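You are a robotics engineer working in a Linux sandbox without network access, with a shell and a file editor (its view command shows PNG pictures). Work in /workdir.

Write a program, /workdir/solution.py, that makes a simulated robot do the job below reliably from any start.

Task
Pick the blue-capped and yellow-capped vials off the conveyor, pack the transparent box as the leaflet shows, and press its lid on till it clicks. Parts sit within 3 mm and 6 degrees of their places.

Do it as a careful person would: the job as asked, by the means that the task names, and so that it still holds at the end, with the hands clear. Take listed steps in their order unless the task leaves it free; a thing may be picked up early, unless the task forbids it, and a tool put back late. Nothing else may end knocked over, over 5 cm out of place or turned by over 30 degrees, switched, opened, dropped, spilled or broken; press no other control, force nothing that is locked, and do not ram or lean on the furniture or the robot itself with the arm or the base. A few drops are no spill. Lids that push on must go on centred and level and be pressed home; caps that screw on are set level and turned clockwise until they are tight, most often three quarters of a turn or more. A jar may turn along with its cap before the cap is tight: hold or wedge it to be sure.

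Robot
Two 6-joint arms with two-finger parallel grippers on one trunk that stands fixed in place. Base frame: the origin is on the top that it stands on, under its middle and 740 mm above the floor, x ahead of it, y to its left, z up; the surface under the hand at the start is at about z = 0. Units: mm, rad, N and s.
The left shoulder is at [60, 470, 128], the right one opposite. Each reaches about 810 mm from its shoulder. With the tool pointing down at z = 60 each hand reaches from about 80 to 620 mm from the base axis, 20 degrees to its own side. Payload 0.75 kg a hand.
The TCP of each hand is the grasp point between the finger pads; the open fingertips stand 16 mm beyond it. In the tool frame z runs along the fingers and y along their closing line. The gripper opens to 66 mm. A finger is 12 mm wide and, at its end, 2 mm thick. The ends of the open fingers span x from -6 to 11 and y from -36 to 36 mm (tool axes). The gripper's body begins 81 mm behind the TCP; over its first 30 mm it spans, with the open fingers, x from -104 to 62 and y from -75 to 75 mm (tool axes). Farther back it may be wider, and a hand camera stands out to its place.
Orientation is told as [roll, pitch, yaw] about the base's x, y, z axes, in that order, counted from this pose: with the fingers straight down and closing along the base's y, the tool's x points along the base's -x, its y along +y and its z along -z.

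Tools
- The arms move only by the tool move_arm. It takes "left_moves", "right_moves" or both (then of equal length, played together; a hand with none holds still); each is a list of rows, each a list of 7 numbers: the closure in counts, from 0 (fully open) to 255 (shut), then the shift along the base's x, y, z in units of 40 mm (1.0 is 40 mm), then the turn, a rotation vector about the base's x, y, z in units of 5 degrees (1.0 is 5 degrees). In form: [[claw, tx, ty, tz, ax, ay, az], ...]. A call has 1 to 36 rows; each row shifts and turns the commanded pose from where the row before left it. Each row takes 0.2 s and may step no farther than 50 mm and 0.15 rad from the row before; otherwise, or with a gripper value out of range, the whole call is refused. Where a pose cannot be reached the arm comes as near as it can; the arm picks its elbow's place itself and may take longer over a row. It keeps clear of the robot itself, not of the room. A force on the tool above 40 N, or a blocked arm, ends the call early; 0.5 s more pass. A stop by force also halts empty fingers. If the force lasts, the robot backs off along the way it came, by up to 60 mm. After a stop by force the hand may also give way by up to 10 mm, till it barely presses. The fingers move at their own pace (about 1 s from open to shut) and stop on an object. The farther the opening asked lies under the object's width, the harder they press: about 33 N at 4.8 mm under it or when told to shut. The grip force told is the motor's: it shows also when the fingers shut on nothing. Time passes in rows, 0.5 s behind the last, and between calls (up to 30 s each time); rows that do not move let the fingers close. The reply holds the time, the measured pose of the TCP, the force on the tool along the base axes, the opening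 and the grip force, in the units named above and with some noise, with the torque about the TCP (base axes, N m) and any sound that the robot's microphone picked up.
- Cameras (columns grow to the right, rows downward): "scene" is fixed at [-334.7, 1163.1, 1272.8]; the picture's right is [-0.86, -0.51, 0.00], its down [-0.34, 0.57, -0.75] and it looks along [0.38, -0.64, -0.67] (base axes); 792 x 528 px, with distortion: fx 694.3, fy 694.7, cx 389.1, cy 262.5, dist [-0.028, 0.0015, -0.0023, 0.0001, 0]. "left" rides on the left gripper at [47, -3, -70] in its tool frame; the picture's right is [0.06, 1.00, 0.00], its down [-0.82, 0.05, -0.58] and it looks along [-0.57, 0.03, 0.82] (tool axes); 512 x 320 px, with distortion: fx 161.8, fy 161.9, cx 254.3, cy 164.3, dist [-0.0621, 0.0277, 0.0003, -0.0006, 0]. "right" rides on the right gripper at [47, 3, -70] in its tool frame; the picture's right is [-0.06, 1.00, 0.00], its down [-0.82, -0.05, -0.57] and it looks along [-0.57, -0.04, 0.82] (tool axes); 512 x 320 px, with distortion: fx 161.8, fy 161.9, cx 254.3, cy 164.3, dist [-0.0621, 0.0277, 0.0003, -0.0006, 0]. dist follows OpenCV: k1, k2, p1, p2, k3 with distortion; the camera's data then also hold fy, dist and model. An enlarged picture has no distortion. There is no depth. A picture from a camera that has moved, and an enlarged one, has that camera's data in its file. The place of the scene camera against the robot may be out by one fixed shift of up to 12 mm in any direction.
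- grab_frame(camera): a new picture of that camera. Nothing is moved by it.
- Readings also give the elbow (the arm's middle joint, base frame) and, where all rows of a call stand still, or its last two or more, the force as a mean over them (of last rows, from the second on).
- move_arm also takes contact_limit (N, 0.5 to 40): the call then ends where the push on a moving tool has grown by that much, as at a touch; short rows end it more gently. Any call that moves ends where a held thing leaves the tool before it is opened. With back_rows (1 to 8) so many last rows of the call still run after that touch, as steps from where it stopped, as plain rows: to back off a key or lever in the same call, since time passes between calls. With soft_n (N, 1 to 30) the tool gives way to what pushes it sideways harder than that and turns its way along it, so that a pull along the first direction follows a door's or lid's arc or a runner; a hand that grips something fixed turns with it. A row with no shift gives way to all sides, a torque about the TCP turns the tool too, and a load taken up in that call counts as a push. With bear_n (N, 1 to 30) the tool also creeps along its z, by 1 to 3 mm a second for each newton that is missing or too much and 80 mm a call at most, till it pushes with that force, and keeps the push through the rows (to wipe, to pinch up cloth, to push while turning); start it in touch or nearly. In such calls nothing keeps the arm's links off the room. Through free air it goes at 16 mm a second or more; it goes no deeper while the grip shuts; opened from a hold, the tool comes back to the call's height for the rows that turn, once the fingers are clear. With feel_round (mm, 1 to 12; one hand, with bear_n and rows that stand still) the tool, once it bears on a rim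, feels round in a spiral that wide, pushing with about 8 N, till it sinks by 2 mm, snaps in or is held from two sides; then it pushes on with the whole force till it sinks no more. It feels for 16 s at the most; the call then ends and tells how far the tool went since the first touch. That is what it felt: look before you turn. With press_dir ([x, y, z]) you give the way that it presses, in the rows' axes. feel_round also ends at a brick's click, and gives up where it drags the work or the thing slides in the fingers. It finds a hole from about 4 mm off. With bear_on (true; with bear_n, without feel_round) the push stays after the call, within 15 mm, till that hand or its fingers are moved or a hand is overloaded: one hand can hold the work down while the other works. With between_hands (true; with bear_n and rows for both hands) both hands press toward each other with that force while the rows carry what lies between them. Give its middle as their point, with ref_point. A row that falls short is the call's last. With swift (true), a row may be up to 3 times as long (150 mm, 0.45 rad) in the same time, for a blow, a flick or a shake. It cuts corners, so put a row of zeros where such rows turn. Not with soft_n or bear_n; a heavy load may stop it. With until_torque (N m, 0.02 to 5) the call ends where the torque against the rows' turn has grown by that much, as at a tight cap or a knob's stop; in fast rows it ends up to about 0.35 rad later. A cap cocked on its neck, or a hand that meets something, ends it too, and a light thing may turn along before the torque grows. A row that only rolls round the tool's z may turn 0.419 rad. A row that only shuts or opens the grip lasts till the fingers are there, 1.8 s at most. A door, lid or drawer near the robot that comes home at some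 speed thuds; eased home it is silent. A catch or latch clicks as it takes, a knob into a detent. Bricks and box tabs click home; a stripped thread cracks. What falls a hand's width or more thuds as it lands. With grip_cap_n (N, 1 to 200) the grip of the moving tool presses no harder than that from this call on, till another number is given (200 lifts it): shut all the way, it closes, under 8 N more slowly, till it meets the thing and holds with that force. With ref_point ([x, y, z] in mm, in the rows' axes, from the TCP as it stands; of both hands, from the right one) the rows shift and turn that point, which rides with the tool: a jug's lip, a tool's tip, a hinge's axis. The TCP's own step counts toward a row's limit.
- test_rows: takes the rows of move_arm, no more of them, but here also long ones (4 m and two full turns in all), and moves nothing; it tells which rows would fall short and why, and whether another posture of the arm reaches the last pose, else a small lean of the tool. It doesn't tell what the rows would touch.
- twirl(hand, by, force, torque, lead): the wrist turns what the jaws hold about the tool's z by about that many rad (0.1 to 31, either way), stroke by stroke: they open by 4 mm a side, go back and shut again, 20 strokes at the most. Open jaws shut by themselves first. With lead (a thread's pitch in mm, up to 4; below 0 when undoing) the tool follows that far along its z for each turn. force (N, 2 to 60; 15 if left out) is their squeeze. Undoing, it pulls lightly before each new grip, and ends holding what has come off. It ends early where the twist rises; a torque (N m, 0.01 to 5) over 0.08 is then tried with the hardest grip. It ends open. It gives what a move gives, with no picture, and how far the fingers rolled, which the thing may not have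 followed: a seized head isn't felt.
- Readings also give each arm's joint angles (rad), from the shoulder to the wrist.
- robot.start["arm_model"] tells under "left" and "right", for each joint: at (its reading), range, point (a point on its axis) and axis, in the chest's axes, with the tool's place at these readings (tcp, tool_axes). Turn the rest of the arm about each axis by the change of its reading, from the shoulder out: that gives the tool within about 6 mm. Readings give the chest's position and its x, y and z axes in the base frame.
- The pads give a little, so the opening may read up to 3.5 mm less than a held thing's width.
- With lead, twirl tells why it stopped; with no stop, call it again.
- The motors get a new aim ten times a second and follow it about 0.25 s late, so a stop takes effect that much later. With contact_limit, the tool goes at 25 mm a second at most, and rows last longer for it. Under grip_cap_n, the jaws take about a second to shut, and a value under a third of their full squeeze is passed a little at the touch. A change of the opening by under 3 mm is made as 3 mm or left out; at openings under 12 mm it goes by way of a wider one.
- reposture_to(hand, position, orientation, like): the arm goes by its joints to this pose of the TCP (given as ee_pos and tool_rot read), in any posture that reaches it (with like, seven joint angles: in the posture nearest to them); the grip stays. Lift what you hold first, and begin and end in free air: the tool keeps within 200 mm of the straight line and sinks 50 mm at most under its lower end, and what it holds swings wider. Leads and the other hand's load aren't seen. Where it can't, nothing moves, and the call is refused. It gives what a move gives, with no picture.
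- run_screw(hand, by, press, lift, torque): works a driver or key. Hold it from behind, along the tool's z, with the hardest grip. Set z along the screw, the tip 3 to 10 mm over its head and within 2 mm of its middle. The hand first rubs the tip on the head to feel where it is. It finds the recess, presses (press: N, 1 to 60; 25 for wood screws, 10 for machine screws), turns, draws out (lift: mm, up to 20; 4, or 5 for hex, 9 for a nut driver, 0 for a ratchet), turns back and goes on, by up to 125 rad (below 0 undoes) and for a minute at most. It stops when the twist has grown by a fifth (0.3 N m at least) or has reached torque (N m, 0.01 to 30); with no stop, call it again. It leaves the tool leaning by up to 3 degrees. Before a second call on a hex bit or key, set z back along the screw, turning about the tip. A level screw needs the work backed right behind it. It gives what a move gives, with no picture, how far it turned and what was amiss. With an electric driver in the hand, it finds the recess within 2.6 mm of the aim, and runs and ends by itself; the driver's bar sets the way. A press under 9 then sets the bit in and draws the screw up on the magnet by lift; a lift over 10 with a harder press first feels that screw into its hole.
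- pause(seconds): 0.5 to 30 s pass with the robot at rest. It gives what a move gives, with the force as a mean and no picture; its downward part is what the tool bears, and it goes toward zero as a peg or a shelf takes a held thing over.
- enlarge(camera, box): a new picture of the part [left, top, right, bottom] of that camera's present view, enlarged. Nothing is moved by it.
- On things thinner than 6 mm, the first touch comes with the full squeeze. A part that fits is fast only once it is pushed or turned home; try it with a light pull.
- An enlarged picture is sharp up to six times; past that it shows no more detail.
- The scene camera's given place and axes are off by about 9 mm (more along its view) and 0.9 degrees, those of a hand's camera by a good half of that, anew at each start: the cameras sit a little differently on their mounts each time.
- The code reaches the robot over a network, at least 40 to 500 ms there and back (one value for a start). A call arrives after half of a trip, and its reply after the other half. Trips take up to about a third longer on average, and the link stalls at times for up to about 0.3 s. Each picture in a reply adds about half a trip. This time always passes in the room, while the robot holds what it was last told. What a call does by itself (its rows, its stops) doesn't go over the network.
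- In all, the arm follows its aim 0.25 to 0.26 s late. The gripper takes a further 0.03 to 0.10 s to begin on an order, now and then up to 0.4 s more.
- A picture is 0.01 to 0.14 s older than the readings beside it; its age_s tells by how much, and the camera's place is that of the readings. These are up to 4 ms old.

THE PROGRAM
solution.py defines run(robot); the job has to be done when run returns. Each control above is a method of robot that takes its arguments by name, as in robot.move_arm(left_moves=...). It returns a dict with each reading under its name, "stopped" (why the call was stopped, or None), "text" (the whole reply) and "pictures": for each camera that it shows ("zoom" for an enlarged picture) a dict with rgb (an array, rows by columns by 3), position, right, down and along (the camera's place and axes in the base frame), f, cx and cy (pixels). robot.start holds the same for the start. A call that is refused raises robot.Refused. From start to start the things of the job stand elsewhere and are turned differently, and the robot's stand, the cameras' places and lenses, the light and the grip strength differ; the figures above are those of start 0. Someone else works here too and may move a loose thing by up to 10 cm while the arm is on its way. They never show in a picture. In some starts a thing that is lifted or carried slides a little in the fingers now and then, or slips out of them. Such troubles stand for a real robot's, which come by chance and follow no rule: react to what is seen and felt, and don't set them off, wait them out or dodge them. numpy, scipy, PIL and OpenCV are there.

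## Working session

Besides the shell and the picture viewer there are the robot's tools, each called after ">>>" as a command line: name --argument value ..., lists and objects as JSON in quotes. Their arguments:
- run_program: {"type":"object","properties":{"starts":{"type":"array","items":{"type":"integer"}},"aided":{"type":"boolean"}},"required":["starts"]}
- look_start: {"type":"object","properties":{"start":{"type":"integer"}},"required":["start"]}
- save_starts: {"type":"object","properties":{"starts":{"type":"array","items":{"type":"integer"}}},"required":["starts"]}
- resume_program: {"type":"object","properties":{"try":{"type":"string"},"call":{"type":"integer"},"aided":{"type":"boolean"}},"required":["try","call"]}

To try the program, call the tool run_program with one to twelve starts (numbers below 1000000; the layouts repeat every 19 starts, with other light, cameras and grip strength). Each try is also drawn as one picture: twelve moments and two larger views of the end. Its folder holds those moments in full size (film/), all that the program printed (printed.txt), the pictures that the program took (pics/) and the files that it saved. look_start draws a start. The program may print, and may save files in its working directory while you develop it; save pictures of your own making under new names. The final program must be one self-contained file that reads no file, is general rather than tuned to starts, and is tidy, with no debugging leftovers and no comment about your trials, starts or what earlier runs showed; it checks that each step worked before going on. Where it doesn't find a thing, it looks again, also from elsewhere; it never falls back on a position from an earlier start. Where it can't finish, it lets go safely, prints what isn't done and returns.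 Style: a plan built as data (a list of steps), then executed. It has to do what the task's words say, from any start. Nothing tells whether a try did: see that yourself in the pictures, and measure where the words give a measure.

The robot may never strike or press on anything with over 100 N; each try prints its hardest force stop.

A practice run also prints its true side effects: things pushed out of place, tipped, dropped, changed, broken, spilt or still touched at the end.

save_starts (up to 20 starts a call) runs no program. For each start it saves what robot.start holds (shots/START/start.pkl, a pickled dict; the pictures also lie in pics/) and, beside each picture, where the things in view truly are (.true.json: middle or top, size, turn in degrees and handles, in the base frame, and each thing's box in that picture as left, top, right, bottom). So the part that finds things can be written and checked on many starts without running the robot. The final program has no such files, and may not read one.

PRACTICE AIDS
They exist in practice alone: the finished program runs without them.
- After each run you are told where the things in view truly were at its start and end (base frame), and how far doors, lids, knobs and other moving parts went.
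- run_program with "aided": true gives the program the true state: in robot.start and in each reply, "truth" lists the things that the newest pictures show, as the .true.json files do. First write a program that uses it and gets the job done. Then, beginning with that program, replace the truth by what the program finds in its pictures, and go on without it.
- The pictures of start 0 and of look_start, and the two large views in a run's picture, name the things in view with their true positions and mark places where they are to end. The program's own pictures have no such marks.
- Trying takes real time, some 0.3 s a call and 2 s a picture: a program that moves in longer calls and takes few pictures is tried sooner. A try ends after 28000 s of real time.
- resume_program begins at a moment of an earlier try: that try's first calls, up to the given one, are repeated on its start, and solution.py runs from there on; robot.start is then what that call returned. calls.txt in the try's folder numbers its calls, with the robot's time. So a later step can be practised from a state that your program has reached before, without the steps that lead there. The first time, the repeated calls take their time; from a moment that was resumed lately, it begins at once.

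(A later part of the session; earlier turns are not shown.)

```bash
cd /workdir && cat src/00_head.py src/10_geometry.py src/20_arm.py
```

```text
"""Packs the sample vial box: insert, yellow vials, blue vials, desiccant, lid.

The arms' readings are off by several degrees, so each arm first calibrates itself on the
white insert and goes on refining that with every later look.  Each part is measured just
before it is gripped, again in the fingers over its place, and once more after release.
Lengths are in mm and angles in rad; poses are 4 x 4 matrices in the base frame.
"""
from collections import namedtuple
from dataclasses import dataclass

import cv2
import numpy as np
from scipy.ndimage import map_coordinates
from scipy.optimize import least_squares, linear_sum_assignment
from scipy.spatial.transform import Rotation

DEG = np.pi / 180
X, Y, Z = np.eye(3)


class Trouble(Exception):
    """A step did not work out."""


# ---------------------------------------------------------------- geometry

def turn(vector):
    return cv2.Rodrigues(np.array(vector, float))[0]


def frame(position=(0, 0, 0), rotation=np.eye(3)):
    pose = np.eye(4)
    pose[:3, :3], pose[:3, 3] = rotation, position
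    return pose


def flat(x, y, z, yaw=0.0):
    return frame((x, y, z), turn(Z * yaw))


def twist(vector):
    return frame(vector[:3], turn(vector[3:]))


def untwist(pose):
    return np.concatenate([pose[..., :3, 3], Rotation.from_matrix(pose[..., :3, :3]).as_rotvec()], -1)


def inv(pose):
    return np.linalg.inv(pose)


def carry(pose, points):
    return np.asarray(points, float) @ np.swapaxes(pose[..., :3, :3], -1, -2) + (
        pose[..., None, :3, 3] if pose.ndim > 2 else pose[:3, 3])


def shifted(pose, shift):
    return frame(shift) @ pose


def gap(start, goal):
    """Shift and rotation vector, in base axes, that lead from one pose to the other."""
    rotation = goal[..., :3, :3] @ np.swapaxes(start[..., :3, :3], -1, -2)
    return np.concatenate([goal[..., :3, 3] - start[..., :3, 3], Rotation.from_matrix(rotation).as_rotvec()], -1)


def wrap(angle, period=2 * np.pi):
    return (angle + period / 2) % period - period / 2


def heading(pose):
    return np.arctan2(pose[1, 0], pose[0, 0])


def tilt(pose):
    return np.arccos(np.clip(pose[2, 2], -1, 1))


def norm(vector):
    return np.linalg.norm(vector, axis=-1)


def spokes(angles):
    angles = np.asarray(angles, float)
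    return np.stack([np.cos(angles), np.sin(angles), np.zeros_like(angles)], -1)


DOWN = np.diag([-1.0, 1.0, -1.0])


def attitude(yaw, lean=0.0, roll=0.0):
    """Tool axes: fingers down, their tips swung by lean towards the direction yaw."""
    return turn(Z * yaw) @ turn(-Y * lean) @ turn(X * roll) @ DOWN


def tool_yaw(pose):
    return np.arctan2(-pose[..., 0, 1], pose[..., 1, 1])


# ---------------------------------------------------------------- arms

JOINTS = [0, 1, 3, 4, 5, 6]
PLAY = np.array([0.12, 0.95, 0.4, 0.1, 0.15, 0.1]) * DEG     # how far friction lets each joint trail
URGE = PLAY * [1, 2.5, 1, 1, 1, 1]                           # how far at most a joint is urged on when in touch
WRIST = np.array([0.0, 0.0, -200.0])                         # in the tool frame
FULL_OPENING = 66.0
TIP = 16.0                                                   # the fingertips lie this far beyond the TCP
PINCH = frame((2.5, 0.0, TIP - 7))                           # amid the part of the pads that grips
# Spread of an arm's unknowns: joint offsets, camera mount, give under gravity, footing on the bench.
SPREAD = np.r_[np.full(6, 2 * DEG), 4, 4, 7, np.full(3, 0.6 * DEG), np.full(4, 0.3 * DEG / 300),
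               2, 2, 2, 0.5 * DEG, 0.5 * DEG]


def finger_span(z):
    """A finger's lowest and highest tool x, and its thickness, at tool z."""
    back = np.clip(TIP - z, 0, None)
    return -2 - 0.42 * back, 9.5 + 0.24 * back, np.minimum(2 + 0.36 * back, 24)


def camera_pose(picture):
    axes = np.array([picture['right'], picture['down'], picture['along']]).T
    return frame(picture['position'], Rotation.from_matrix(axes).as_matrix())


class Arm:
    """One arm: its calibrated kinematics and moves that allow for the joints' friction."""

    def __init__(self, robot, side):
        self.robot, self.side = robot, side
        start, model = robot.start, robot.start['arm_model'][side]
        chest = frame(start['chest position'])
        points = carry(chest, np.array(model['point'])[JOINTS])
        axes = np.array(model['axis'])[JOINTS]
        self.screws = np.zeros((6, 4, 4))
        for screw, point, axis in zip(self.screws, points, axes / norm(axes)[:, None]):
            screw[:3, :3] = np.cross(np.eye(3), axis)
            screw[:3, 3] = np.cross(point, axis)
        self.rest = np.array(model['at'])[JOINTS]
        self.limits = np.array(model['range'])[JOINTS]
        self.limits[[2, 4], 0] = 0.12           # neither the elbow nor the wrist is to be straightened
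        self.rest_tool = chest @ frame(model['tcp'], Rotation.from_matrix(np.array(model['tool_axes']).T).as_matrix())
        self.shoulder = points[1]
        self.sign = np.sign(self.shoulder[1])
        self.errors = np.zeros(len(SPREAD))
        self.lead = np.zeros(6)                 # how far each joint's aim lies ahead of the joint
        self.claw = 0.0
        self.calibrated = False
        self.heard = ''
        self.load = None                        # the thing in the fingers, with its pose in the tool frame
        self.read(start)
        self.mount = inv(self.reading) @ camera_pose(start['pictures'][side])
        self.mountings = [np.c_[np.diag([10, 0.4, 0.4, 0.4]), [10, 0, 0, 0]]]
        self.wide = View(start['pictures'][side], self)

    def forward(self, angles):
        pose = np.eye(4)
        for screw, angle in zip(self.screws, np.moveaxis(angles - self.rest, -1, 0)):
            angle = np.asarray(angle)[..., None, None]
            pose = pose @ (np.eye(4) + np.sin(angle) * screw + (1 - np.cos(angle)) * (screw @ screw))
        return pose @ self.rest_tool

    def levers(self, angles):
        """How much the hand rises per radian of the four joints that bear its weight."""
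        nudged = self.forward(angles[..., None, :] + np.vstack([np.zeros(6), np.eye(6)[1:5] * 1e-4]))
        heights = nudged[..., 2, 3] + nudged[..., 2, 2] * WRIST[2] / 2
        return (heights[..., 1:] - heights[..., :1]) / 1e-4

    def tool_at(self, angles, errors=None, levers=None):
        """Where the tool truly is when the motors read these angles."""
        errors = self.errors if errors is None else errors
        true = angles + errors[:6]
        true[..., 1:5] -= errors[12:16] * (self.levers(angles) if levers is None else levers)
        foot = self.shoulder * [1, 1, 0]
        return frame(foot + errors[16:19], turn([*errors[19:21], 0])) @ frame(-foot) @ self.forward(true)

    def lens(self, errors=None):
        """The camera's pose in the tool frame."""
        return self.mount @ twist((self.errors if errors is None else errors)[6:12])

    @property
    def tool(self):
        return self.tool_at(self.angles)

    @staticmethod
    def rates(model, angles):
        """A model's pose at these angles and its Jacobian."""
        poses = model(angles + np.vstack([np.zeros(6), np.eye(6) * 1e-5]))
        return poses[0], gap(poses[:1], poses[1:]).T / 1e-5

    def solve(self, model, goal, angles, rounds=6):
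        scale = np.r_[1, 1, 1, 200, 200, 200][:, None]
        for _ in range(rounds):
            pose, rates = self.rates(model, angles)
            rates, miss = rates * scale, gap(pose, goal) * scale[:, 0]
            if norm(miss) < 1e-3:
                break
            angles = angles + np.linalg.solve(rates.T @ rates + 20 * np.eye(6), rates.T @ miss)
        return angles

    def blend(self, angles, pose):
        """The joint angles that best agree with noisy readings of themselves and of the tool's pose."""
        model, rates = self.rates(self.forward, angles)
        weights = 1 / np.repeat([0.12, 0.05 * DEG], 3)
        rates, miss = rates * weights[:, None], gap(model, pose) * weights
        return angles + np.linalg.solve(rates.T @ rates + np.eye(6) / (0.04 * DEG) ** 2, rates.T @ miss)

    def read(self, reply):
        key = self.side + '_'
        rotation = Rotation.from_euler('xyz', reply[key + 'tool_rot']).as_matrix() @ DOWN
        self.reading = frame(reply[key + 'ee_pos'], rotation)
        self.angles = self.blend(np.array(reply[key + 'joint angles'])[JOINTS], self.reading)
        self.width = reply[key + 'gripper_width']
        self.force = np.array(reply[key + 'ft_force'])
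        self.heard += str(reply.get('heard') or '')

    def read_camera(self, told):
        """Takes a picture's pose as a newer reading.  How far out the camera sits, and the one
        shift by which these poses are off, are worked out from all pictures so far."""
        usual = np.array([47.25, -2.8 * self.sign, -70.0])
        self.mountings.append(np.c_[self.reading[:3, :3] @ usual, np.eye(3), (told - self.reading)[:3, 3]])
        rows = np.vstack(self.mountings)
        scale, *shift = np.linalg.lstsq(rows[:, :4], rows[:, 4], rcond=None)[0]
        self.mount[:3, 3] = scale * usual
        angles = self.solve(self.forward, inv(frame(shift)) @ told @ inv(self.mount), self.angles)
        self.lead, self.angles = self.lead + self.angles - angles, angles

    def bearing(self, point):
        return np.arctan2(point[1] - self.shoulder[1], point[0] - self.shoulder[0])

    def route(self, start, goal, pace):
        """Poses from start to goal on an arc round the shoulder that does not wind up the wrist."""
        def polar(pose):
            offset, bearing, yaw = pose[:3, 3] - self.shoulder, self.bearing(pose[:3, 3]), tool_yaw(pose)
            lean = untwist(frame(rotation=turn(-Z * yaw) @ pose[:3, :3] @ DOWN))[3:]
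            return np.r_[bearing, norm(offset[:2]), offset[2], wrap(yaw - bearing), lean]

        def poses(count):
            return np.array([frame(self.shoulder + radius * spokes(bearing) + height * Z,
                                   turn(Z * (bearing + yaw)) @ turn(lean) @ DOWN)
                             for bearing, radius, height, yaw, *lean in np.linspace(*ends, count + 1)])

        ends = polar(start), polar(goal)
        coarse = poses(8)
        steps = gap(coarse[:-1], coarse[1:])
        longest = max(norm(steps[:, :3]).max() / pace, norm(steps[:, 3:]).max() / min(0.12, pace / 100))
        return poses(max(1, int(np.ceil(8 * longest))))

    def send(self, steps, **options):
        """Plays steps (shift and rotation vector each); returns why the arm stopped, or None."""
        rows = [[self.claw, *map(float, step[:3] / 40), *map(float, step[3:] / (5 * DEG))] for step in steps]
        for first in range(0, len(rows), 36):
            reply = self.robot.move_arm(**{self.side + '_moves': rows[first:first + 36]}, **options)
            self.read(reply)
            if reply['stopped']:
                return reply['stopped']
        return None

    def follow(self, trail, touching=False):
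        """Takes the joints through these angles, aiming each past them by its play.  In free air, what a move
        falls short by is made up by the next one; in touch, only so far that the push stays light."""
        most = URGE if touching else PLAY
        aims, lead, resting = [self.angles + self.lead], np.clip(self.lead, -most, most), self.angles
        for angles in trail:
            moving, way = np.abs(angles - resting) > 0.02 * DEG, np.sign(angles - resting)
            lead = np.where(moving, way * np.maximum(way * lead, PLAY), lead)
            if len(aims) == 1:
                aims.append(resting + lead)
            aims.append(angles + lead)
            resting = np.where(moving, angles, resting)
        poses, before, steps = self.forward(np.array(aims)), self.angles, []
        for step in gap(poses[:-1], poses[1:]):
            count = int(max(norm(step[:3]) / 48, norm(step[3:]) / 0.145)) + 1
            steps += [step / count] * count
        stopped = self.send([*steps, np.zeros(6)])
        if stopped:
            self.lead = np.zeros(6)
            raise Trouble(f'the {self.side} arm was {stopped.split(";")[0]}')
        self.lead = aims[-1] - self.angles
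        if not touching:
            self.lead = np.where(np.abs(self.angles - before) > 0.3 * DEG, lead, np.clip(self.lead, -PLAY, PLAY))

    def trail(self, goals, pace):
        """The joint angles on the way through these true poses, or None if the arm cannot take it."""
        trail, start = [self.angles], self.tool
        for goal in goals:
            for pose in self.route(start, goal, pace)[1:]:
                angles = self.solve(self.tool_at, pose, trail[-1], 4)
                beyond = np.abs(angles - self.limits.mean(1)) - np.ptp(self.limits, axis=1) / 2 + 0.02
                if (beyond > 0).any() or np.abs(angles - trail[-1]).max() > 0.6:
                    return None
                trail.append(angles)
            trail.append(trail[-1])
            start = goal
        return trail[1:-1]

    def move(self, *goals, pace=36.0, touching=False):
        trail = self.trail(goals, pace)
        if trail is None:
            raise Trouble(f'the {self.side} arm cannot reach there')
        self.follow(trail, touching)

    def pull_up(self, height, pace=14.0):
        """Straight up if the joints allow it, else as straight as they do."""
        trail = self.trail([shifted(self.tool, Z * height)], pace)
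        if trail is None:
            self.send([np.r_[Z * pace, 0, 0, 0]] * int(height / pace + 1))
        else:
            self.follow(trail)

    def nudge(self, goal, point, pace=4.0, touching=False):
        """A small exact move of a point of the tool.  The shoulder has too much play to turn
        back by a little, so the tool tilts slightly instead."""
        pose, rates = self.rates(lambda angles: self.tool_at(angles) @ frame(point), self.angles)
        miss = gap(pose, goal @ frame(point))
        step = np.linalg.solve(rates, miss)
        if step[1] * self.lead[1] < 0.5 * abs(step[1]) * PLAY[1] and abs(step[1]) < 0.5 * DEG:
            weights = np.array([10, 10, 2, 2 / DEG, 2 / DEG, 10 / DEG])
            others = [0, 2, 3, 4, 5]
            step = np.zeros(6)
            step[others] = np.linalg.lstsq(rates[:, others] * weights[:, None], miss * weights, rcond=None)[0]
        count = int(max(norm(miss[:3]) / pace, norm(miss[3:]) / (2 * DEG))) + 1
        self.follow(self.angles + np.linspace(0, 1, count + 1)[1:, None] * step, touching)

    def set_opening(self, width):
        """Sets the opening that the next move will ask for."""
        self.claw = float(np.clip(255 * (1 - width / FULL_OPENING), 0, 255))

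    def grip(self, width):
        """Opens or shuts the fingers and waits till they rest."""
        self.set_opening(width)
        for _ in range(4):
            before = self.width
            self.send(np.zeros((3, 6)))
            if abs(self.width - width) < 0.6 or abs(self.width - before) < 0.3:
                break


def astride(yaw, lean, height, setback):
    """The tool pose astride an upright axis at the origin, with the fingertips down to this height."""
    axes = attitude(yaw, lean)
    corners = np.array([[x, 0, TIP] for x in finger_span(TIP)[:2]]) - PINCH[:3, 3]
    return frame(Z * (height - (corners @ axes[2]).min()) - setback * spokes(yaw), axes) @ inv(PINCH)
```

```bash
cd /workdir && cat src/30_vision.py src/40_parts.py
```

```text
# ---------------------------------------------------------------- vision

CLEAR_VIEW = np.array([-np.sin(7 * DEG), 0, np.cos(7 * DEG)])    # tool axes: amid what the fingers leave free
GLARE = 0.6                                                      # about so many pixels blur spreads a white face

# Points on a thing's edges: the edge's direction, the direction in which the picture's layer
# falls off, the layer (see View.layer) and, for thin bright lines rather than steps, their width.
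Edges = namedtuple('Edges', 'points along falling layer width')
Fit = namedtuple('Fit', 'pose covariance share count')
Post = namedtuple('Post', 'pose radius height')


def unclipped(channel):
    """A colour channel, with an allowance for what an overexposed picture cuts off."""
    return channel + 2.5 * np.maximum(channel - 235, 0)


class View:
    """A picture and the camera that took it."""

    def __init__(self, picture, arm):
        self.rgb = np.asarray(picture['rgb'], np.float32)
        self.focal = np.array([picture['f'], picture.get('fy', picture['f'])])
        self.centre = np.array([picture['cx'], picture['cy']])
        self.dist = picture.get('dist', np.zeros(5))
        arm.read_camera(camera_pose(picture))
        self.arm, self.angles, self.opening, self.layers = arm, arm.angles, arm.width, {}

    @property
    def pose(self):
        return self.arm.tool_at(self.angles) @ self.arm.lens()

    def pixels(self, points):
        """Pixels of points given in the camera's frame."""
        depth = np.maximum(points[..., 2], 1e-3)
        x, y = np.clip(points[..., 0] / depth, -3, 3), np.clip(points[..., 1] / depth, -3, 3)
        k1, k2, p1, p2, k3 = self.dist
        r2 = x * x + y * y
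        radial = 1 + r2 * (k1 + r2 * (k2 + r2 * k3))
        return self.centre + self.focal * np.stack([x * radial + 2 * p1 * x * y + p2 * (r2 + 2 * x * x),
                                                    y * radial + 2 * p2 * x * y + p1 * (r2 + 2 * y * y)], -1)

    def shows(self, points):
        """Which of these points (camera frame) are in the picture and not behind the fingers."""
        pixels = self.pixels(points)
        shown = (points[..., 2] > 20) & np.all((pixels > 3) & (pixels < np.array(self.rgb.shape[1::-1]) - 4), -1)
        lens, margin = self.arm.lens(), 2.5
        rays = points @ lens[:3, :3].T
        for z in np.linspace(-45, TIP + margin, 12):
            part = (z - lens[2, 3]) / np.maximum(rays[..., 2], 1e-3)
            x, y = lens[0, 3] + part * rays[..., 0], lens[1, 3] + part * rays[..., 1]
            shown &= ~((part < 1) & (x < finger_span(z)[1] + margin) & (np.abs(y) > self.opening / 2 - margin))
        return shown

    def layer(self, name):
        if name not in self.layers:
            self.layers[name] = self.make_layer(name)
        return self.layers[name]

    def sample(self, name, pixels):
        return map_coordinates(self.layer(name), [pixels[..., 1], pixels[..., 0]], order=1, mode='nearest')

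    def make_layer(self, name):
        red, green, blue = cv2.split(cv2.GaussianBlur(self.rgb, (0, 0), 0.6))
        grey = (red + green + blue) / 3
        if name == 'grey':
            return grey
        if name == 'bluer':
            return blue - red
        if name == 'azure':                     # as 'bluer', but the conveyor's deep blue counts for little
            return np.minimum(blue - red, 2 * (green - red))
        if name == 'redder':
            return red - blue
        if name in ('lines', 'blue lines'):
            source = grey if name == 'lines' else blue - red
            return np.minimum(cv2.morphologyEx(source, cv2.MORPH_TOPHAT, np.ones((5, 5), np.uint8)), 20) / 20
        tints = {'blue': np.minimum(green - red, unclipped(blue) - green) * 1.5,
                 'yellow': np.minimum(green, red) - blue - np.maximum(red - green, 0),
                 'orange': (np.minimum(unclipped(red) - green, 1.5 * (green - blue)) * 1.5
                            - np.maximum(green - blue, 0) * 0.5),
                 'red': red - green - 1.5 * np.abs(green - blue)}
        return np.clip(tints[name] / (grey + 30) * 2.5 - 0.25, 0, 1)

    def plan(self, name, middle, reach, height, cell):
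        """A layer as it would lie on a level plane (rows along y), and where the picture shows it."""
        ticks = np.arange(-round(reach / cell), round(reach / cell) + 1) * cell
        x, y = np.meshgrid(middle[0] + ticks, middle[1] + ticks)
        points = carry(inv(self.pose), np.stack([x, y, np.full_like(x, height)], -1))
        pixels = self.pixels(points).astype(np.float32)
        return cv2.remap(self.layer(name), pixels, None, cv2.INTER_LINEAR), self.shows(points)


def edges(points, along, falling, layer, width=0.0):
    points = np.reshape(points, (-1, 3))
    return Edges(points, np.broadcast_to(along, points.shape), np.broadcast_to(falling, points.shape),
                 np.full(len(points), layer, 'U8'), np.full(len(points), width))


def joined(*groups):
    return Edges(*(np.concatenate(field) for field in zip(*groups)))


def arc(middle, radius, angles, layer, falling):
    """Part of a level circle; falling is +1 outward, -1 inward, or a direction."""
    out = spokes(angles)
    return edges(middle + radius * out, np.cross(Z, out), out * falling if np.isscalar(falling) else falling, layer)


def rectangle(length, breadth, height, layer, width=0.0, count=36):
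    """A level rectangle of these half sizes; the layer falls off outward."""
    run = np.linspace(-0.93, 0.93, count)[:, None]
    return joined(*(edges(out * far * side + along * run * half + Z * height, along, out * side, layer, width)
                    for out, far, along, half in ((X, length, Y, breadth), (Y, breadth, X, length))
                    for side in (-1, 1)))


def behind(posts, eye, points):
    """Which points are hidden from the eye by one of these cylinders."""
    hidden = np.zeros(len(points), bool)
    for pose, radius, height in posts:
        start, ends = carry(inv(pose), eye), carry(inv(pose), points)
        rays = ends - start
        fall = np.minimum(rays[:, 2], -1e-6)
        enter, leave = np.clip((height - start[2]) / fall, 0, 1), np.clip(-start[2] / fall, 0, 1)
        part = np.clip(-(rays[:, :2] @ start[:2]) / (norm(rays[:, :2]) ** 2 + 1e-9), enter, leave)
        hidden |= (leave > enter + 1e-4) & (norm(start[:2] + part[:, None] * rays[:, :2]) < radius)
    return hidden


def trace(view, pose, outline, reach):
    """Looks across each edge, within reach pixels; gives the pixels found, their normals, and where it found any."""
    points = carry(pose, outline.points)
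    pixels = view.pixels(points)
    along = view.pixels(carry(pose, outline.points + 0.1 * outline.along)) - pixels
    along /= norm(along)[:, None] + 1e-9
    across = along[:, ::-1] * [1, -1]
    across *= np.where(np.sum(across * (view.pixels(carry(pose, outline.points + 0.1 * outline.falling)) - pixels), 1)
                       < 0, -1, 1)[:, None]
    offsets = np.arange(-reach, reach + 0.01, 0.25)
    span = np.where(outline.width > 0, np.maximum(1.8, outline.width * view.focal[0] / points[:, 2]), 0.75)

    def profile(shift):
        values = np.zeros((len(points), len(offsets)))
        for name in set(outline.layer):
            rows = outline.layer == name
            spots = pixels[rows, None] + (offsets + shift[rows, None])[..., None] * across[rows, None]
            for slide in (-1, 0, 1):
                values[rows] += view.sample(name, spots + slide * along[rows, None]) / 3
        return values

    inside, outside = profile(-span), profile(span)
    strength = inside - outside
    if outline.width.any():
        middle = (profile(-span / 4) + profile(span / 4)) / 2
        strength = np.where(outline.width[:, None] > 0, middle - np.maximum(inside, outside), strength)
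    best = np.argmax(strength * (1 - 0.3 * (offsets / reach) ** 2), 1)
    peak = strength[np.arange(len(best)), best]
    weights = np.clip(strength - 0.6 * peak[:, None], 0, None) * (np.abs(offsets - offsets[best, None]) < 2.1) + 1e-9
    found = (peak > np.where(outline.width > 0, 3, 6)) & (best > 0) & (best < len(offsets) - 1)
    return pixels + across * (weights @ offsets / weights.sum(1))[:, None], across, found


def reaches(view, pose, distance):
    """How many pixels to search, round by round, for a thing that may be this far from a pose."""
    pixels = distance * view.focal[0] / norm(view.pose[:3, 3] - pose[:3, 3])
    return [max(3, pixels), max(3, 0.55 * pixels), 3, 2, 2]


def fit(view, outline, guess, doubt, searches, pivot=None, posts=()):
    """Fits a thing's edges, and the glare round white faces, to the picture.  outline(eye) gives the edges seen from
    a point in the thing's frame; doubt is the guess's spread as a twist about pivot (the camera if left out)."""
    camera = view.pose
    pivot = np.eye(4) if pivot is None else inv(camera) @ pivot
    local, change = inv(pivot) @ inv(camera) @ guess, np.zeros(7)
    doubt = np.r_[np.repeat(doubt, 6 // len(doubt)) * np.repeat([1, DEG], 3), GLARE]
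    probes = np.vstack([np.zeros(7), np.diag(doubt * 1e-3)])
    for reach in searches:
        pose = pivot @ twist(change[:6]) @ local
        seen = outline(inv(pose)[:3, 3])
        points = carry(pose, seen.points)
        shown = view.shows(points) & ~behind(posts, camera[:3, 3], carry(camera, points))
        if shown.sum() < 10:
            return Fit(guess, np.diag(doubt[:6] ** 2), 0.0, 0)
        seen = Edges(*(field[shown] for field in seen))
        pixels, across, found = trace(view, pose, seen, reach)
        slack, white = max(0.35, reach / 7), (seen.layer == 'grey') & (seen.width == 0)
        for _ in range(4):
            trials = change + probes
            poses = np.array([pivot @ twist(trial[:6]) @ local for trial in trials])
            misses = np.sum((view.pixels(carry(poses, seen.points)) - pixels) * across, -1) + trials[:, 6:] * white
            rates = (misses[1:] - misses[0]).T * 1e3
            weights = found / (1 + (misses[0] / slack) ** 2) / (3 * slack) ** 2
            information = rates.T @ (rates * weights[:, None]) + np.eye(7)
            change -= doubt * np.linalg.solve(information, rates.T @ (weights * misses[0]) + change / doubt)
    good = found & (np.abs(misses[0]) < 0.8)
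    covariance = np.linalg.inv(information) * np.outer(doubt, doubt)
    return Fit(camera @ pivot @ twist(change[:6]) @ local, covariance[:6, :6], good.mean(), int(good.sum()))


def shove(view, outline, guess, reach, posts=()):
    """Of the poses within reach of a guess on its own level, the one whose edges show best."""
    camera = view.pose
    seen = outline(carry(inv(guess), camera[:3, 3]))
    points = carry(guess, seen.points)
    shown = view.shows(carry(inv(camera), points)) & ~behind(posts, camera[:3, 3], points)
    shifts = ring(0, reach, 0.4)
    points, falling = points[shown] + shifts[:, None], seen.falling[shown] @ guess[:3, :3].T
    bright, dark = (view.sample('grey', view.pixels(carry(inv(camera), points + side * falling)))
                    for side in (-0.6, 0.6))
    score = np.clip((bright - dark) / (bright + dark + 1), -0.03, 0.2).sum(1)
    return shifted(guess, shifts[np.argmax(score * (1 - 0.2 * (norm(shifts) / reach) ** 2))])


def match(layers, middle, cell, yaws, scales=(1.0,), count=3):
    """Slides a pattern over plans; layers are (plan, points, weight).  Gives the best (score, x, y, yaw, scale)."""
    best, which = np.full(layers[0][0].shape, -np.inf), np.zeros(layers[0][0].shape, int)
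    options = [(yaw, scale) for yaw in yaws for scale in scales]
    for index, (yaw, scale) in enumerate(options):
        score = 0
        for plan, points, weight in layers:
            cells = np.round(points @ turn(Z * yaw).T * scale / cell).astype(int)[:, :2]
            half = np.abs(cells).max()
            kernel = np.zeros((2 * half + 1,) * 2, np.float32)
            np.add.at(kernel, (cells[:, 1] + half, cells[:, 0] + half), weight / len(cells))
            score = score + cv2.filter2D(np.float32(plan), -1, kernel, borderType=cv2.BORDER_CONSTANT)
        which[score > best], best = index, np.maximum(best, score)
    nearby = cv2.dilate(np.float32(best), np.ones((int(24 / cell) | 1,) * 2, np.uint8))
    peaks = sorted(zip(*np.nonzero(best >= nearby - 1e-7)), key=lambda at: -best[at])[:count]
    ticks = (np.arange(len(best)) - len(best) // 2) * cell
    return [(best[row, column], middle[0] + ticks[column], middle[1] + ticks[row], *options[which[row, column]])
            for row, column in peaks]


def patch(length, breadth, step):
    x, y = np.meshgrid(np.arange(-length, length + 0.01, step), np.arange(-breadth, breadth + 0.01, step))
    return np.stack([x.ravel(), y.ravel(), np.zeros(x.size)], -1)


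def border(length, breadth):
    return np.array([(length * x, breadth * y, 0) for run in np.linspace(-1, 1, 16) for side in (-1, 1)
                     for x, y in ((run, side), (side, run))])


def ring(inner, outer, step):
    points = patch(np.ceil(outer / step) * step, np.ceil(outer / step) * step, step)
    return points[(norm(points) >= inner) & (norm(points) <= outer)]


# ---------------------------------------------------------------- the parts: their shapes and how they are found

Block = namedtuple('Block', 'pose length breadth radius top')      # an upright prism with rounded corners
ROUND = np.linspace(0, 2 * np.pi, 24, endpoint=False)
BELT = 50.0                                                        # height of the conveyor


def level(pose):
    return flat(*pose[:3, 3], heading(pose))


def pick_out(outline, keep):
    return Edges(*(field[keep] for field in outline))


class Part:
    """A sort of thing.  Its frame lies amid its foot; lengths and breadths are half sizes.  It is gripped where
    it has its width, in one of its grips (how low the fingertips go, and how far short of its middle they stay),
    and goes as deep as its sink into its seat."""
    yaws = ROUND                # the tool's yaws, from the part's length, at which it can be gripped
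    turns = (0.0, np.pi)        # the turns that leave it the same
    doubt = (8, 8, 3, 1, 1, 3)  # how well spot() places it, in mm and degrees
    least = 60                  # so many points of its outline must be found
    lean, zoom = 0.0, 1.0       # the best lean of the tool, and the best enlargement of pictures, at close quarters
    cant = 8 * DEG              # how much it may tilt on its way into its seat
    bite, drop = 4.5, 5.0       # so deep it must be to count as in, and from so high it may be left to settle
    play = 3.0                  # so near the middle of its seat it is set down
    margin = 14.0               # how much wider than the part the fingers open to take it

    def locate(self, view, middle, reach, floor=0.0, posts=()):
        """Good fits of such parts round a point, best first."""
        fits = [self.refine(view, guess, posts) for guess in self.spot(view, middle, reach, floor)]
        return sorted(filter(self.trusts, fits), key=lambda found: -found.count)

    def refine(self, view, guess, posts=(), off=6):
        """The fit of such a part that lies about so far off a pose at most."""
        return fit(view, self.outline, guess, self.doubt, reaches(view, guess, off), guess, posts)

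    def trusts(self, found):
        return found.share > 0.7 and found.count >= self.least

    def turned_like(self, pose, other):
        """Of the poses that look the same as this one, the nearest to the other."""
        alike = [pose @ flat(0, 0, 0, turned) for turned in self.turns]
        return min(alike, key=lambda pose: abs(wrap(heading(pose) - heading(other))))


class Insert(Part):
    name, length, breadth, slab, height = 'insert', 111.35, 66.35, 19.0, 38.0
    width, grips, sink = 30.0, [(22, 0)], 58.0
    cant, bite, drop, play = 3 * DEG, 2.5, 10.0, 0.6
    holes = np.array([[along, across, 0.0] for across in (0, -41, 41) for along in (-86, -45, 45, 86)])
    hull = border(length, breadth)

    def openings(self, eye, angles=np.linspace(0, 2 * np.pi, 48, endpoint=False), *more):
        top = joined(*(arc(hole + Z * self.slab, 12.9, angles, 'grey', -1) for hole in self.holes), *more)
        hidden = behind([Post(np.eye(4), self.width / 2 + 1, self.height + 1)], eye, top.points)
        return joined(pick_out(top, ~hidden), arc(Z * self.height, 10.7, angles, 'grey', -1))

    def outline(self, eye):
        return self.openings(eye, ROUND, rectangle(self.length, self.breadth, self.slab, 'grey'))

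    def blocks(self, pose):
        return [Block(level(pose), self.length, self.breadth, 0, pose[2, 3] + self.slab),
                Block(level(pose), 0, 0, self.width / 2, pose[2, 3] + self.height)]

    def spot(self, view, middle, reach, floor, yaws=np.arange(0, 180, 6) * DEG):
        """Likely poses: a bright slab with dark holes."""
        plan, shown = view.plan('grey', middle, reach + 130, floor + self.slab, 4.0)
        plan = np.log(np.clip(plan, 60, 255)) * shown
        plan -= cv2.GaussianBlur(plan, (0, 0), 4) / (cv2.GaussianBlur(np.float32(shown), (0, 0), 4) + 1e-3)
        plan = np.clip(plan, -0.15, 0.15) / 0.15 * shown
        slab = patch(108, 64, 4)
        nearest = norm(slab[:, None] - self.holes).min(1)
        layers = [(plan, slab[nearest < 10], -1.0), (plan, slab[(nearest > 15) & (nearest < 24)], 1.0)]
        eye = view.pose[:3, 3]
        return [frame(eye + (np.array([x, y, floor + self.slab]) - eye) / scale - Z * self.slab, turn(Z * yaw))
                for score, x, y, yaw, scale in match(layers, middle, 4.0, yaws, (0.92, 1.0, 1.08)) if score > 0.35]

    def locate(self, view, middle, reach, floor=0.0, posts=()):
        """As for any part, but it also works with a camera that is not yet calibrated."""
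        fits = [fit(view, self.outline, guess, (15, 5), reaches(view, guess, 10), guess, posts)
                for guess in self.spot(view, middle, reach, floor)]
        good = [found for found in fits if found.share > 0.85 and found.count > 120 and tilt(found.pose) < 12 * DEG]
        return sorted(good, key=lambda found: -found.count)


class Box(Part):
    name, length, breadth, floor, height = 'box', 116.0, 71.0, 4.0, 62.0
    rim, foot = (114.5, 69.5, 62.0), (112.8, 67.9, 4.4)            # the bright lines along its edges

    def mouth(self, eye):
        return rectangle(*self.rim, 'grey', 3.0)

    def outline(self, eye):
        foot = rectangle(*self.foot, 'grey', 2.5)
        return joined(self.mouth(eye), pick_out(foot, np.sum((eye - foot.points) * foot.falling, 1) < -10))

    def blocks(self, pose):
        return [Block(level(pose) @ frame(out * side * (far - 1.5)), *size, 0, self.height) for side in (-1, 1)
                for out, far, size in ((X, self.length, (1.5, self.breadth)), (Y, self.breadth, (self.length, 1.5)))]

    def spot(self, view, middle, reach, floor):
        """Likely poses: two bright rectangles, one above the other, between four black corner blocks."""
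        rim = np.multiply(*view.plan('lines', middle, reach + 150, self.rim[2], 3.0))
        foot = np.multiply(*view.plan('lines', middle, reach + 150, self.foot[2], 3.0))
        grey, shown = view.plan('grey', middle, reach + 150, 8.0, 3.0)
        dark = np.clip(1 - grey / np.median(grey[shown]), -0.1, 0.4) / 0.4 * shown if shown.any() else 0 * grey
        corners = np.vstack([(points + place) * [i, j, 0] for i in (-1, 1) for j in (-1, 1)
                             for points, place in ((patch(3, 12, 3), (124, 62, 0)), (patch(9, 3, 3), (104, 79, 0)))])
        sides = rectangle(124, 79, 0, '').points
        layers = [(rim, rectangle(*self.rim, '').points, 1.0), (foot, rectangle(*self.foot, '').points, 1.0),
                  (foot, patch(100, 55, 5), -1.0), (dark, corners, 0.7),
                  (dark, sides[(np.abs(sides[:, 0]) < 80) | (np.abs(sides[:, 1]) < 35)], -0.7)]
        return [flat(x, y, floor, yaw) for _, x, y, yaw, _ in match(layers, middle, 3.0, np.arange(0, 180, 2) * DEG)]


class Lid(Part):
    name, length, breadth, plate, height = 'lid', 116.0, 71.0, 10.4, 31.0
    width, grips, sink = 14.0, [(14, 0)], 6.0
    yaws = ROUND[[0, 12]]
    least, lean = 30, 20 * DEG
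    cant, bite, drop = 1 * DEG, 1.5, 4.5
    rim, handle = (114.7, 69.3, 8.2), (27.5, 6.7, 30.4)            # the blue line round it, and its blue bar
    hull = border(length, breadth)

    def outline(self, eye):
        top, foot = (rectangle(*size, 'bluer', count=14) for size in (self.handle, (27.0, 6.0, self.plate)))
        facing = np.sum((eye - top.points) * top.falling, 1) > 0
        return joined(rectangle(*self.rim, 'bluer', 2.5), pick_out(top, ~facing), pick_out(foot, facing))

    def blocks(self, pose):
        return [Block(level(pose), self.length, self.breadth, 0, pose[2, 3] + self.plate),
                Block(level(pose), *self.handle[:2], 0, pose[2, 3] + self.height)]

    def spot(self, view, middle, reach, floor):
        """Likely poses: a blue bar in the middle of a blue rectangle."""
        bar = np.multiply(*view.plan('blue', middle, reach + 140, floor + self.height - 3, 3.0))
        rim = np.multiply(*view.plan('blue lines', middle, reach + 140, floor + self.rim[2], 3.0))
        layers = [(bar, patch(21, 3, 3), 1.0), (bar, ring(45, 60, 3), -2.0),
                  (rim, rectangle(*self.rim, '').points, 1.5), (rim, ring(40, 60, 3), -1.5)]
        return [flat(x, y, floor, yaw) for score, x, y, yaw, _ in match(layers, middle, 3.0, np.arange(0, 180, 2) * DEG)
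                if score > 0.6]


class Round(Part):
    """A small cylinder with a coloured top."""
    turns = ROUND
    doubt = (4, 4, 2, 0.7, 0.7, 0.01)
    least = 30
    lean, zoom = 12 * DEG, 2.0

    def __init__(self, name, colour):
        self.name, self.colour = name, colour
        self.layer, self.top = ('bluer', 'azure') if colour == 'blue' else ('redder', 'redder')
        self.hull = self.width / 2 * spokes(ROUND[::3])

    def trusts(self, found):
        return found.share > 0.5 and found.count >= self.least

    def sides(self, eye):
        """The angles round the axis that face the eye, those that do not, and the two between them."""
        towards = np.arctan2(eye[1], eye[0])
        half = np.arccos(min(1.0, self.width / 2 / (norm(eye[:2]) + 1e-9)))
        angles = np.linspace(-np.pi, np.pi, 72, endpoint=False)
        return (towards + angles[np.abs(angles) < half - 0.1], towards + angles[np.abs(angles) >= half],
                [towards - half, towards + half] if half > 0 else [])

    def blocks(self, pose):
        return [Block(level(pose), 0, 0, self.width / 2, pose[2, 3] + self.height)]

    def spot(self, view, middle, reach, floor):
        """Likely places: discs of its colour at the height of its top."""
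        plan = np.multiply(*view.plan(self.colour, middle, reach + 25, floor + self.height - 1, 2.0))
        layers = [(plan, ring(0, self.width / 2 - 2.5, 2), 1.0), (plan, ring(16, 20, 2), -0.7)]
        return [flat(x, y, floor) for score, x, y, _, _ in match(layers, middle, 2.0, [0.0], count=12)
                if score > 0.4 and np.abs(np.subtract((x, y), middle[:2])).max() <= reach]


class Vial(Round):
    height, width, grips, sink = 48.0, 24.0, [(29, 0), (32, 0), (35, 0)], 16.0

    def outline(self, eye):
        """The cap, and the band of the same colour on the label."""
        near, far, _ = self.sides(eye)
        cap = joined(arc(Z * 47.6, 11.25, far, self.top, 1), arc(Z * 43.4, 11.25, near, self.layer, 1))
        band = joined(arc(Z * 28.2, 12.0, near, self.layer, Z), arc(Z * 22.9, 12.0, near, self.layer, -Z))
        return joined(cap, pick_out(band, ~behind([Post(frame(Z * 39), 12.7, 9)], eye, band.points)))


class Canister(Round):
    height, width, grips, sink = 32.0, 19.4, [(24, 0), (21.5, 3.5)], 20.0
    margin = 9.0

    def outline(self, eye):
        near, far, between = self.sides(eye)
        axis = np.linspace(3, 29, 14)[:, None] * Z
        flanks = [edges(axis + self.width / 2 * out, Z, out, self.layer) for out in spokes(between)]
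        return joined(arc(Z * 31.3, 9.65, far, self.layer, 1), arc(Z * 1.3, 9.55, near, self.layer, 1), *flanks)


INSERT, BOX, LID, DESICCANT = Insert(), Box(), Lid(), Canister('desiccant', 'orange')
YELLOW, BLUE, RED = VIALS = [Vial(f'{colour}-capped vial', colour) for colour in ('yellow', 'blue', 'red')]


@dataclass(eq=False)
class Thing:
    kind: Part
    pose: np.ndarray

    @property
    def place(self):
        return self.pose[:3, 3]
```

```bash
cd /workdir && cat src/50_bench.py
```

```text
# ---------------------------------------------------------------- the bench: what is where, and the calibration

Sighting = namedtuple('Sighting', 'arm angles levers mark seen weight')
SIGHT_NOISE = np.diag(np.repeat([0.15, 0.06 * DEG], 3) ** 2)
LONGEST_REACH = 592.0                                              # shoulder to wrist
SPARE = 14.0                                                       # of it, kept in hand when planning
CLEAR = 15.0                                                       # room that is kept on the way
LIFT = 80.0                                                        # about so far a part is lifted from its place
SHOULDER = 105.0                                                   # radius of a shoulder's housing
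TABLE = Block(np.eye(4), 2000, 2000, 0, 0)
TRUNK = Block(np.eye(4), 0, 0, 55, 100), Block(frame(-X * 10), 0, 0, 35, 900)      # its foot, and the mast behind
# The station's fixed parts, from the middle of the box.  The conveyor's frame, rails, brackets and motor
# (x, y, half sizes, top); the front of the leaflet's stand with its ledge (z and x), its half breadth; the back wall.
CONVEYOR = 155.0
FIXTURES = [(CONVEYOR, 0, 35, 472, BELT), (CONVEYOR, 0, 28, 472, 64),
            *((CONVEYOR, y, 38, 9, 66) for y in (-420, -140, 140, 420)), (CONVEYOR + 100, 452, 65, 22, 55)]
STAND_FRONT = (30, 56, 66, 96, 396), (297, 272, 272, 302, 452)
STAND_BREADTH, WALL = 238.0, 445.0
NEAREST_STATION = flat(175, 0, 0)                                  # to keep clear of till the box has been seen
# The gripper's rail, camera, bracket and wrist: tool x, half sizes, the spacing of points, and their tool z.
BODY = [(0, 22.5, 75, 15, [-70]), (0, 30, 75, 30, [-96]), (51, 11, 11, 22, [-68, -90]),
        (-80, 25, 25, 25, [-94, -132]), (0, 33, 33, 33, [-140, -220])]


def hand_points(opening):
    """Points on the surface of the gripper, in the tool frame."""
    z = np.array([16, 10, 4, -2, -9, -17, -26, -36, -48, -62.0])
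    low, high, thick = finger_span(z)
    fingers = [np.stack([x, side * (opening / 2 + y), z], -1)
               for x in (low, (low + high) / 2, high) for y in (0 * z, thick) for side in (-1, 1)]
    body = [patch(length, breadth, step) + [x, 0, z] for x, length, breadth, step, heights in BODY for z in heights]
    return np.vstack(fingers + body)


def clearance(points, blocks):
    """The distance from each point to the nearest block, where that is small."""
    least = np.full(points.shape[:-1], 60.0)
    for pose, length, breadth, radius, top in blocks:
        close = points[..., 2] < top + 60
        near = points[close]
        beyond = np.abs((near[:, :2] - pose[:2, 3]) @ pose[:2, :2]) - (length, breadth)
        side = norm(np.maximum(beyond, 0)) + np.minimum(beyond.max(-1), 0) - radius
        over = near[:, 2] - top
        distance = np.where((side > 0) & (over > 0), np.hypot(side, over), np.maximum(side, over))
        least[close] = np.minimum(least[close], distance)
    return least


def strain(arm, poses, spare=0.0):
    """For each tool pose, how awkward it is for the arm; infinite where it is out of reach, or within spare of that."""
    wrist = carry(poses, WRIST[None])[..., 0, :] - arm.shoulder
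    bearing = np.arctan2(wrist[..., 1], wrist[..., 0])
    stretch = np.minimum(norm(wrist), 600)
    slope = np.arctan2(wrist[..., 2], norm(wrist[..., :2])) - np.arccos(stretch / 606)
    forearm = spokes(bearing) * np.cos(slope)[..., None] + Z * np.sin(slope)[..., None]
    x, y, z = np.einsum('...i,...ij->j...', forearm, poses[..., :3, :3])
    bend = np.arccos(np.clip(z, -1, 1))
    twisted = np.maximum(np.abs(np.arctan2(y, -x)), np.abs(wrap(tool_yaw(poses) - bearing)))
    slack = spare / 3 * DEG
    reached = ((stretch < LONGEST_REACH - spare) & (norm(wrist[..., :2]) > 120 + spare) & (twisted < 166 * DEG - slack)
               & (bend > 10 * DEG + slack) & (bend < 121 * DEG - slack) & (np.abs(bearing) < 125 * DEG))
    awkward = (twisted / (90 * DEG)) ** 2 + (np.maximum(stretch - LONGEST_REACH + 60, 0) / 25) ** 2
    return np.where(reached, awkward, np.inf)


def lifting_strain(arm, poses, spare=SPARE):
    return strain(arm, poses, spare) + strain(arm, shifted(poses, Z * LIFT), spare)


class Calibration:
    """Sightings of marks, which are things of known shape that lie level, and the arms' errors that explain them."""

    def __init__(self, arms):
        self.arms, self.sightings = arms, []

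    def learn(self, view, mark, found):
        """Adds a fit of a mark; returns by how much, at worst, this arm's sightings then disagree."""
        found = fit(view, mark.kind.outline, mark.kind.turned_like(found.pose, mark.pose), (20, 6), [2])
        weight = np.linalg.cholesky(np.linalg.inv(found.covariance + SIGHT_NOISE)).T
        self.sightings.append(Sighting(view.arm, view.angles, view.arm.levers(view.angles), mark,
                                       inv(view.pose) @ found.pose, weight))
        self.adjust()
        return max(norm(s.mark.place - (s.arm.tool_at(s.angles) @ s.arm.lens() @ s.seen)[:3, 3])
                   for s in self.sightings if s.mark is mark and s.arm is view.arm)

    def forget(self, arm):
        self.sightings = [sighting for sighting in self.sightings if sighting.arm is not arm]
        arm.errors, arm.calibrated = np.zeros(len(SPREAD)), False

    def adjust(self):
        marks = list(dict.fromkeys(sighting.mark for sighting in self.sightings))
        count, groups = len(SPREAD), []
        for index, arm in enumerate(self.arms):
            own = [(s.angles, s.levers, marks.index(s.mark), inv(s.seen), s.weight)
                   for s in self.sightings if s.arm is arm]
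            if own:
                groups.append((arm, slice(index * count, (index + 1) * count), *map(np.array, zip(*own))))

        def places(unknowns):
            return np.array([flat(x, y, mark.pose[2, 3], yaw / 100)
                             for mark, (x, y, yaw) in zip(marks, unknowns[2 * count:].reshape(-1, 3))])

        def misses(unknowns):
            result, poses = [unknowns[:2 * count] / 2], places(unknowns)
            for arm, part, angles, levers, which, unseen, weight in groups:
                errors = unknowns[part] * SPREAD
                miss = untwist(inv(arm.tool_at(angles, errors, levers) @ arm.lens(errors)) @ poses[which] @ unseen)
                result.append(np.einsum('nij,nj->ni', weight, miss).ravel() / 2)
            return np.concatenate(result)

        start = np.concatenate([arm.errors / SPREAD for arm in self.arms]
                               + [[*mark.place[:2], heading(mark.pose) * 100] for mark in marks])
        solution = least_squares(lambda change: misses(start + change), 0 * start, method='lm', max_nfev=8 * len(start))
        best = start + solution.x
        for arm, part, *_ in groups:
            arm.errors = best[part] * SPREAD
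        for mark, pose in zip(marks, places(best)):
            mark.pose = pose


class Bench:
    """Both arms, all that has been seen, and the ways between it."""

    def __init__(self, robot):
        self.robot = robot
        self.arms = Arm(robot, 'left'), Arm(robot, 'right')
        self.calibration = Calibration(self.arms)
        self.things = []
        self.box = None
        self.parked = set()

    def nearest(self, point, arms=None):
        return min(arms or self.arms, key=lambda arm: norm(arm.shoulder - point))

    def look(self, arm, at=None, zoom=1.0):
        """A picture from the arm's camera, enlarged round a point if one is given."""
        if at is None or zoom < 1.2:
            return View(self.robot.grab_frame(camera=arm.side)['pictures'][arm.side], arm)
        size = np.array(arm.wide.rgb.shape[1::-1])
        middle = arm.wide.pixels(carry(inv(arm.tool @ arm.lens()), at))
        corner = np.round(np.clip(middle - size / zoom / 2, 0, size - size / zoom))
        box = [int(value) for value in (*corner, *(corner + size / zoom))]
        return View(self.robot.enlarge(camera=arm.side, box=box)['pictures']['zoom'], arm)

    def make_out(self, view, kind, middle, reach, floor, plausible):
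        """The plausible poses of such things in the newest picture; small ones that are in doubt are enlarged."""
        fits = kind.locate(view, middle, reach, floor)
        for guess in filter(plausible, kind.spot(view, middle, reach, floor) if isinstance(kind, Round) else []):
            if all(norm(found.pose[:2, 3] - guess[:2, 3]) > 15 for found in fits):
                found = kind.refine(self.look(view.arm, carry(guess, Z * kind.height * 0.7), 3.0), guess)
                fits += [found] if kind.trusts(found) else []
        return [found.pose for found in fits if plausible(found.pose)]

    @property
    def station(self):
        """The frame of the box's fixture, with x towards the conveyor."""
        return flat(*self.box.place, wrap(heading(self.box.pose) + 90 * DEG, np.pi)) if self.box else NEAREST_STATION

    def obstacles(self, but=None):
        blocks = [TABLE, *TRUNK, *(Block(frame(arm.shoulder), 0, 0, SHOULDER, 200) for arm in self.arms)]
        if self.box:
            blocks += [Block(self.station @ flat(x, y, 0), *size, 0, top) for x, y, *size, top in FIXTURES]
        return blocks + [block for thing in self.things if thing is not but for block in thing.kind.blocks(thing.pose)]

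    def skyline(self):
        """The obstacles, and whatever may stand unseen on the table or the conveyor."""
        vials = BELT + Vial.height
        if not self.box:
            return self.obstacles() + [TABLE._replace(top=vials + 15)]
        return self.obstacles() + [TABLE._replace(top=Vial.height),
                                   Block(self.station @ flat(CONVEYOR, 0, 0), 26, 472, 0, vials)]

    def free(self, points, blocks):
        """The distance from each point to anything, where that is small."""
        x, y, z = np.moveaxis(carry(inv(self.station), points), -1, 0)
        stand = np.interp(z, *STAND_FRONT) - x
        if self.box:
            stand = np.minimum(np.maximum(stand, np.abs(y) - STAND_BREADTH), WALL - x)
        return np.minimum(clearance(points, blocks), stand)

    def room(self, poses, points, blocks):
        """For each tool pose, the least distance from these points of the tool to anything."""
        return self.free(carry(poses, points), blocks).min(-1)

    @staticmethod
    def bulk(arm):
        """Points on the hand and on what it holds, in the tool frame."""
        points = hand_points(max(arm.width, FULL_OPENING * (1 - arm.claw / 255)))
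        return points if arm.load is None else np.vstack([points, carry(arm.load.pose, arm.load.kind.hull)])

    def lifted(self, arm, pose, least=0.0):
        """The lowest pose straight above this one from which the hand is free to go."""
        poses = np.array([shifted(pose, Z * lift) for lift in least + np.arange(0, 200, 6)])
        room = self.room(poses, self.bulk(arm), self.skyline())
        return poses[np.argmax(np.minimum(room, CLEAR + 4))]

    def rise(self, arm):
        """Takes the hand up till it is free to go and, if it is then close beside something tall, away from that."""
        clear = self.lifted(arm, arm.tool)
        if clear[2, 3] > arm.tool[2, 3] + 1:
            arm.pull_up(clear[2, 3] - arm.tool[2, 3] + 3)
        poses = np.array([shifted(arm.tool, 20 * way) for way in (0 * Z, Z, *spokes(ROUND))])
        room = self.room(poses, self.bulk(arm), self.skyline())
        if room[0] < CLEAR / 2:
            arm.move(poses[np.argmax(np.where(np.isfinite(strain(arm, poses)), room, -np.inf))], pace=10.0)

    def go(self, arm, goal, descent=0.0):
        """Takes the tool up, across and down to a pose, with the other arm out of the way."""
        for other in self.arms:
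            if other is not arm and other not in self.parked:
                self.park(other)
        self.parked.discard(arm)
        self.travel(arm, goal, descent)

    def travel(self, arm, goal, descent=0.0):
        self.rise(arm)
        start, end, points, blocks = arm.tool, self.lifted(arm, goal, descent), self.bulk(arm), self.skyline()
        ways = [[shifted(start, Z * up), shifted(end, Z * down)] for up, down in ((0, 0), (30, 0), (0, 30), (50, 50))]
        for x, y in ((240, 200), (200, 330), (280, 120), (280, 330)):
            for z in (20, 70):
                spot = (x, arm.sign * y, max(start[2, 3], end[2, 3]) + z)
                for axes in (end[:3, :3], start[:3, :3], attitude(arm.bearing(spot), 10 * DEG)):
                    ways.append([start, frame(spot, axes), end])
        best, most, pace = None, 5.0, 36.0 if arm.load is None else 28.0
        for way in ways:
            stops = [start] + [pose for pose in way if norm(gap(start, pose)) > 1e-3]
            legs = [arm.route(first, second, 20.0) for first, second in zip(stops, stops[1:])]
            rooms = self.room(np.concatenate([[start], *legs]), points, blocks)
            if rooms.min() > most and arm.trail(stops[1:], pace) is not None:
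                best, most = stops[1:], rooms.min()
                if most > min(CLEAR if arm.calibrated else 2 * CLEAR, rooms[0], rooms[-1]) - 3:
                    break
        if best is None:
            raise Trouble(f'the {arm.side} arm has no clear way')
        if best:
            arm.move(*best, pace=pace)
        if end[2, 3] > goal[2, 3] + 0.5 or (best and best[-1][2, 3] > goal[2, 3] + 0.5):
            arm.move(goal, pace=10.0)

    def park(self, arm):
        spot = arm.shoulder * [1, 1, 0] + [210, -arm.sign * 20, 270]
        self.travel(arm, frame(spot, attitude(arm.bearing(spot))))
        self.parked.add(arm)

    def outlooks(self, arm, point, distances, yaws, leans, rolls=(0,)):
        """The safe tool poses that have a point in clear view, and their strain; angles in degrees."""
        attitudes = [attitude(yaw * DEG, lean * DEG, roll * DEG) for yaw in yaws for lean in leans for roll in rolls]
        sights = [arm.lens()[:3, 3] + distance * CLEAR_VIEW for distance in distances]
        poses = np.array([frame(point - axes @ sight, axes) for axes in attitudes for sight in sights])
        spare, room = (2 * SPARE, CLEAR + 10) if arm.calibrated else (3 * SPARE, 3 * CLEAR)
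        poses = poses[np.isfinite(strain(arm, poses, spare))]
        poses = poses[self.room(poses, hand_points(FULL_OPENING), self.skyline()) > room]
        return poses, strain(arm, poses)

    def face(self, arm, point, distance, yaw=None):
        """Takes the camera above a point, as near this distance and yaw as it can get; False if it cannot."""
        for farther in (1, 1.25, 1.6):
            poses, cost = self.outlooks(arm, point, [distance * farther], range(-180, 180, 15), range(-10, 61, 10))
            if len(poses):
                cost = cost + (np.arccos(-poses[:, 2, 2]) / (25 * DEG)) ** 2
                if yaw is not None:
                    cost = cost + (wrap(tool_yaw(poses) - yaw) / (20 * DEG)) ** 2
                arm.set_opening(FULL_OPENING)
                self.go(arm, poses[np.argmin(cost)])
                return True
        return False

    def survey(self, arm, point, distance, yaw=None, zoom=1.0):
        """A picture of a point that shows as much detail as one from this distance would."""
        if not self.face(arm, point, distance, yaw):
            raise Trouble(f'the {arm.side} arm cannot look there')
        return self.look(arm, point, zoom * norm(carry(arm.tool, arm.lens()[:3, 3]) - point) / distance)

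    def calibrate(self, arm, mark, count=9):
        """Looks at the insert from postures that differ as much as they can."""
        self.calibration.forget(arm)
        middle = mark.place + Z * INSERT.slab
        poses, _ = self.outlooks(arm, middle, (220, 280, 380), range(-180, 180, 30), (-15, 0, 15, 30, 40), (-20, 0, 20))
        if len(poses) < count:
            raise Trouble(f'the {arm.side} arm cannot look at the insert from enough sides')
        wrists = carry(poses, WRIST[None])[:, 0] - arm.shoulder
        twisted = wrap(tool_yaw(poses) - np.arctan2(wrists[:, 1], wrists[:, 0]))
        traits = np.c_[wrists / 120, poses[:, :2, 2] / 0.4, twisted / 0.8]
        chosen = [int(np.argmin(norm(traits - traits.mean(0))))]
        while len(chosen) < count:
            chosen.append(int(np.argmax(norm(traits[:, None] - traits[chosen]).min(1))))
        arm.set_opening(FULL_OPENING)
        seen = 0
        for index in [chosen[0]] + sorted(chosen[1:], key=lambda index: twisted[index]):
            self.go(arm, poses[index])
            view = self.look(arm, middle, norm(carry(arm.tool, arm.lens()[:3, 3]) - middle) / 220)
            for found in INSERT.locate(view, mark.place, 40, mark.place[2])[:1]:
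                if self.calibration.learn(view, mark, found) > 4:
                    raise Trouble('the insert has moved during the calibration')
                seen += 1
        if seen < 6:
            raise Trouble('too few good views of the insert')
        arm.calibrated = True
```

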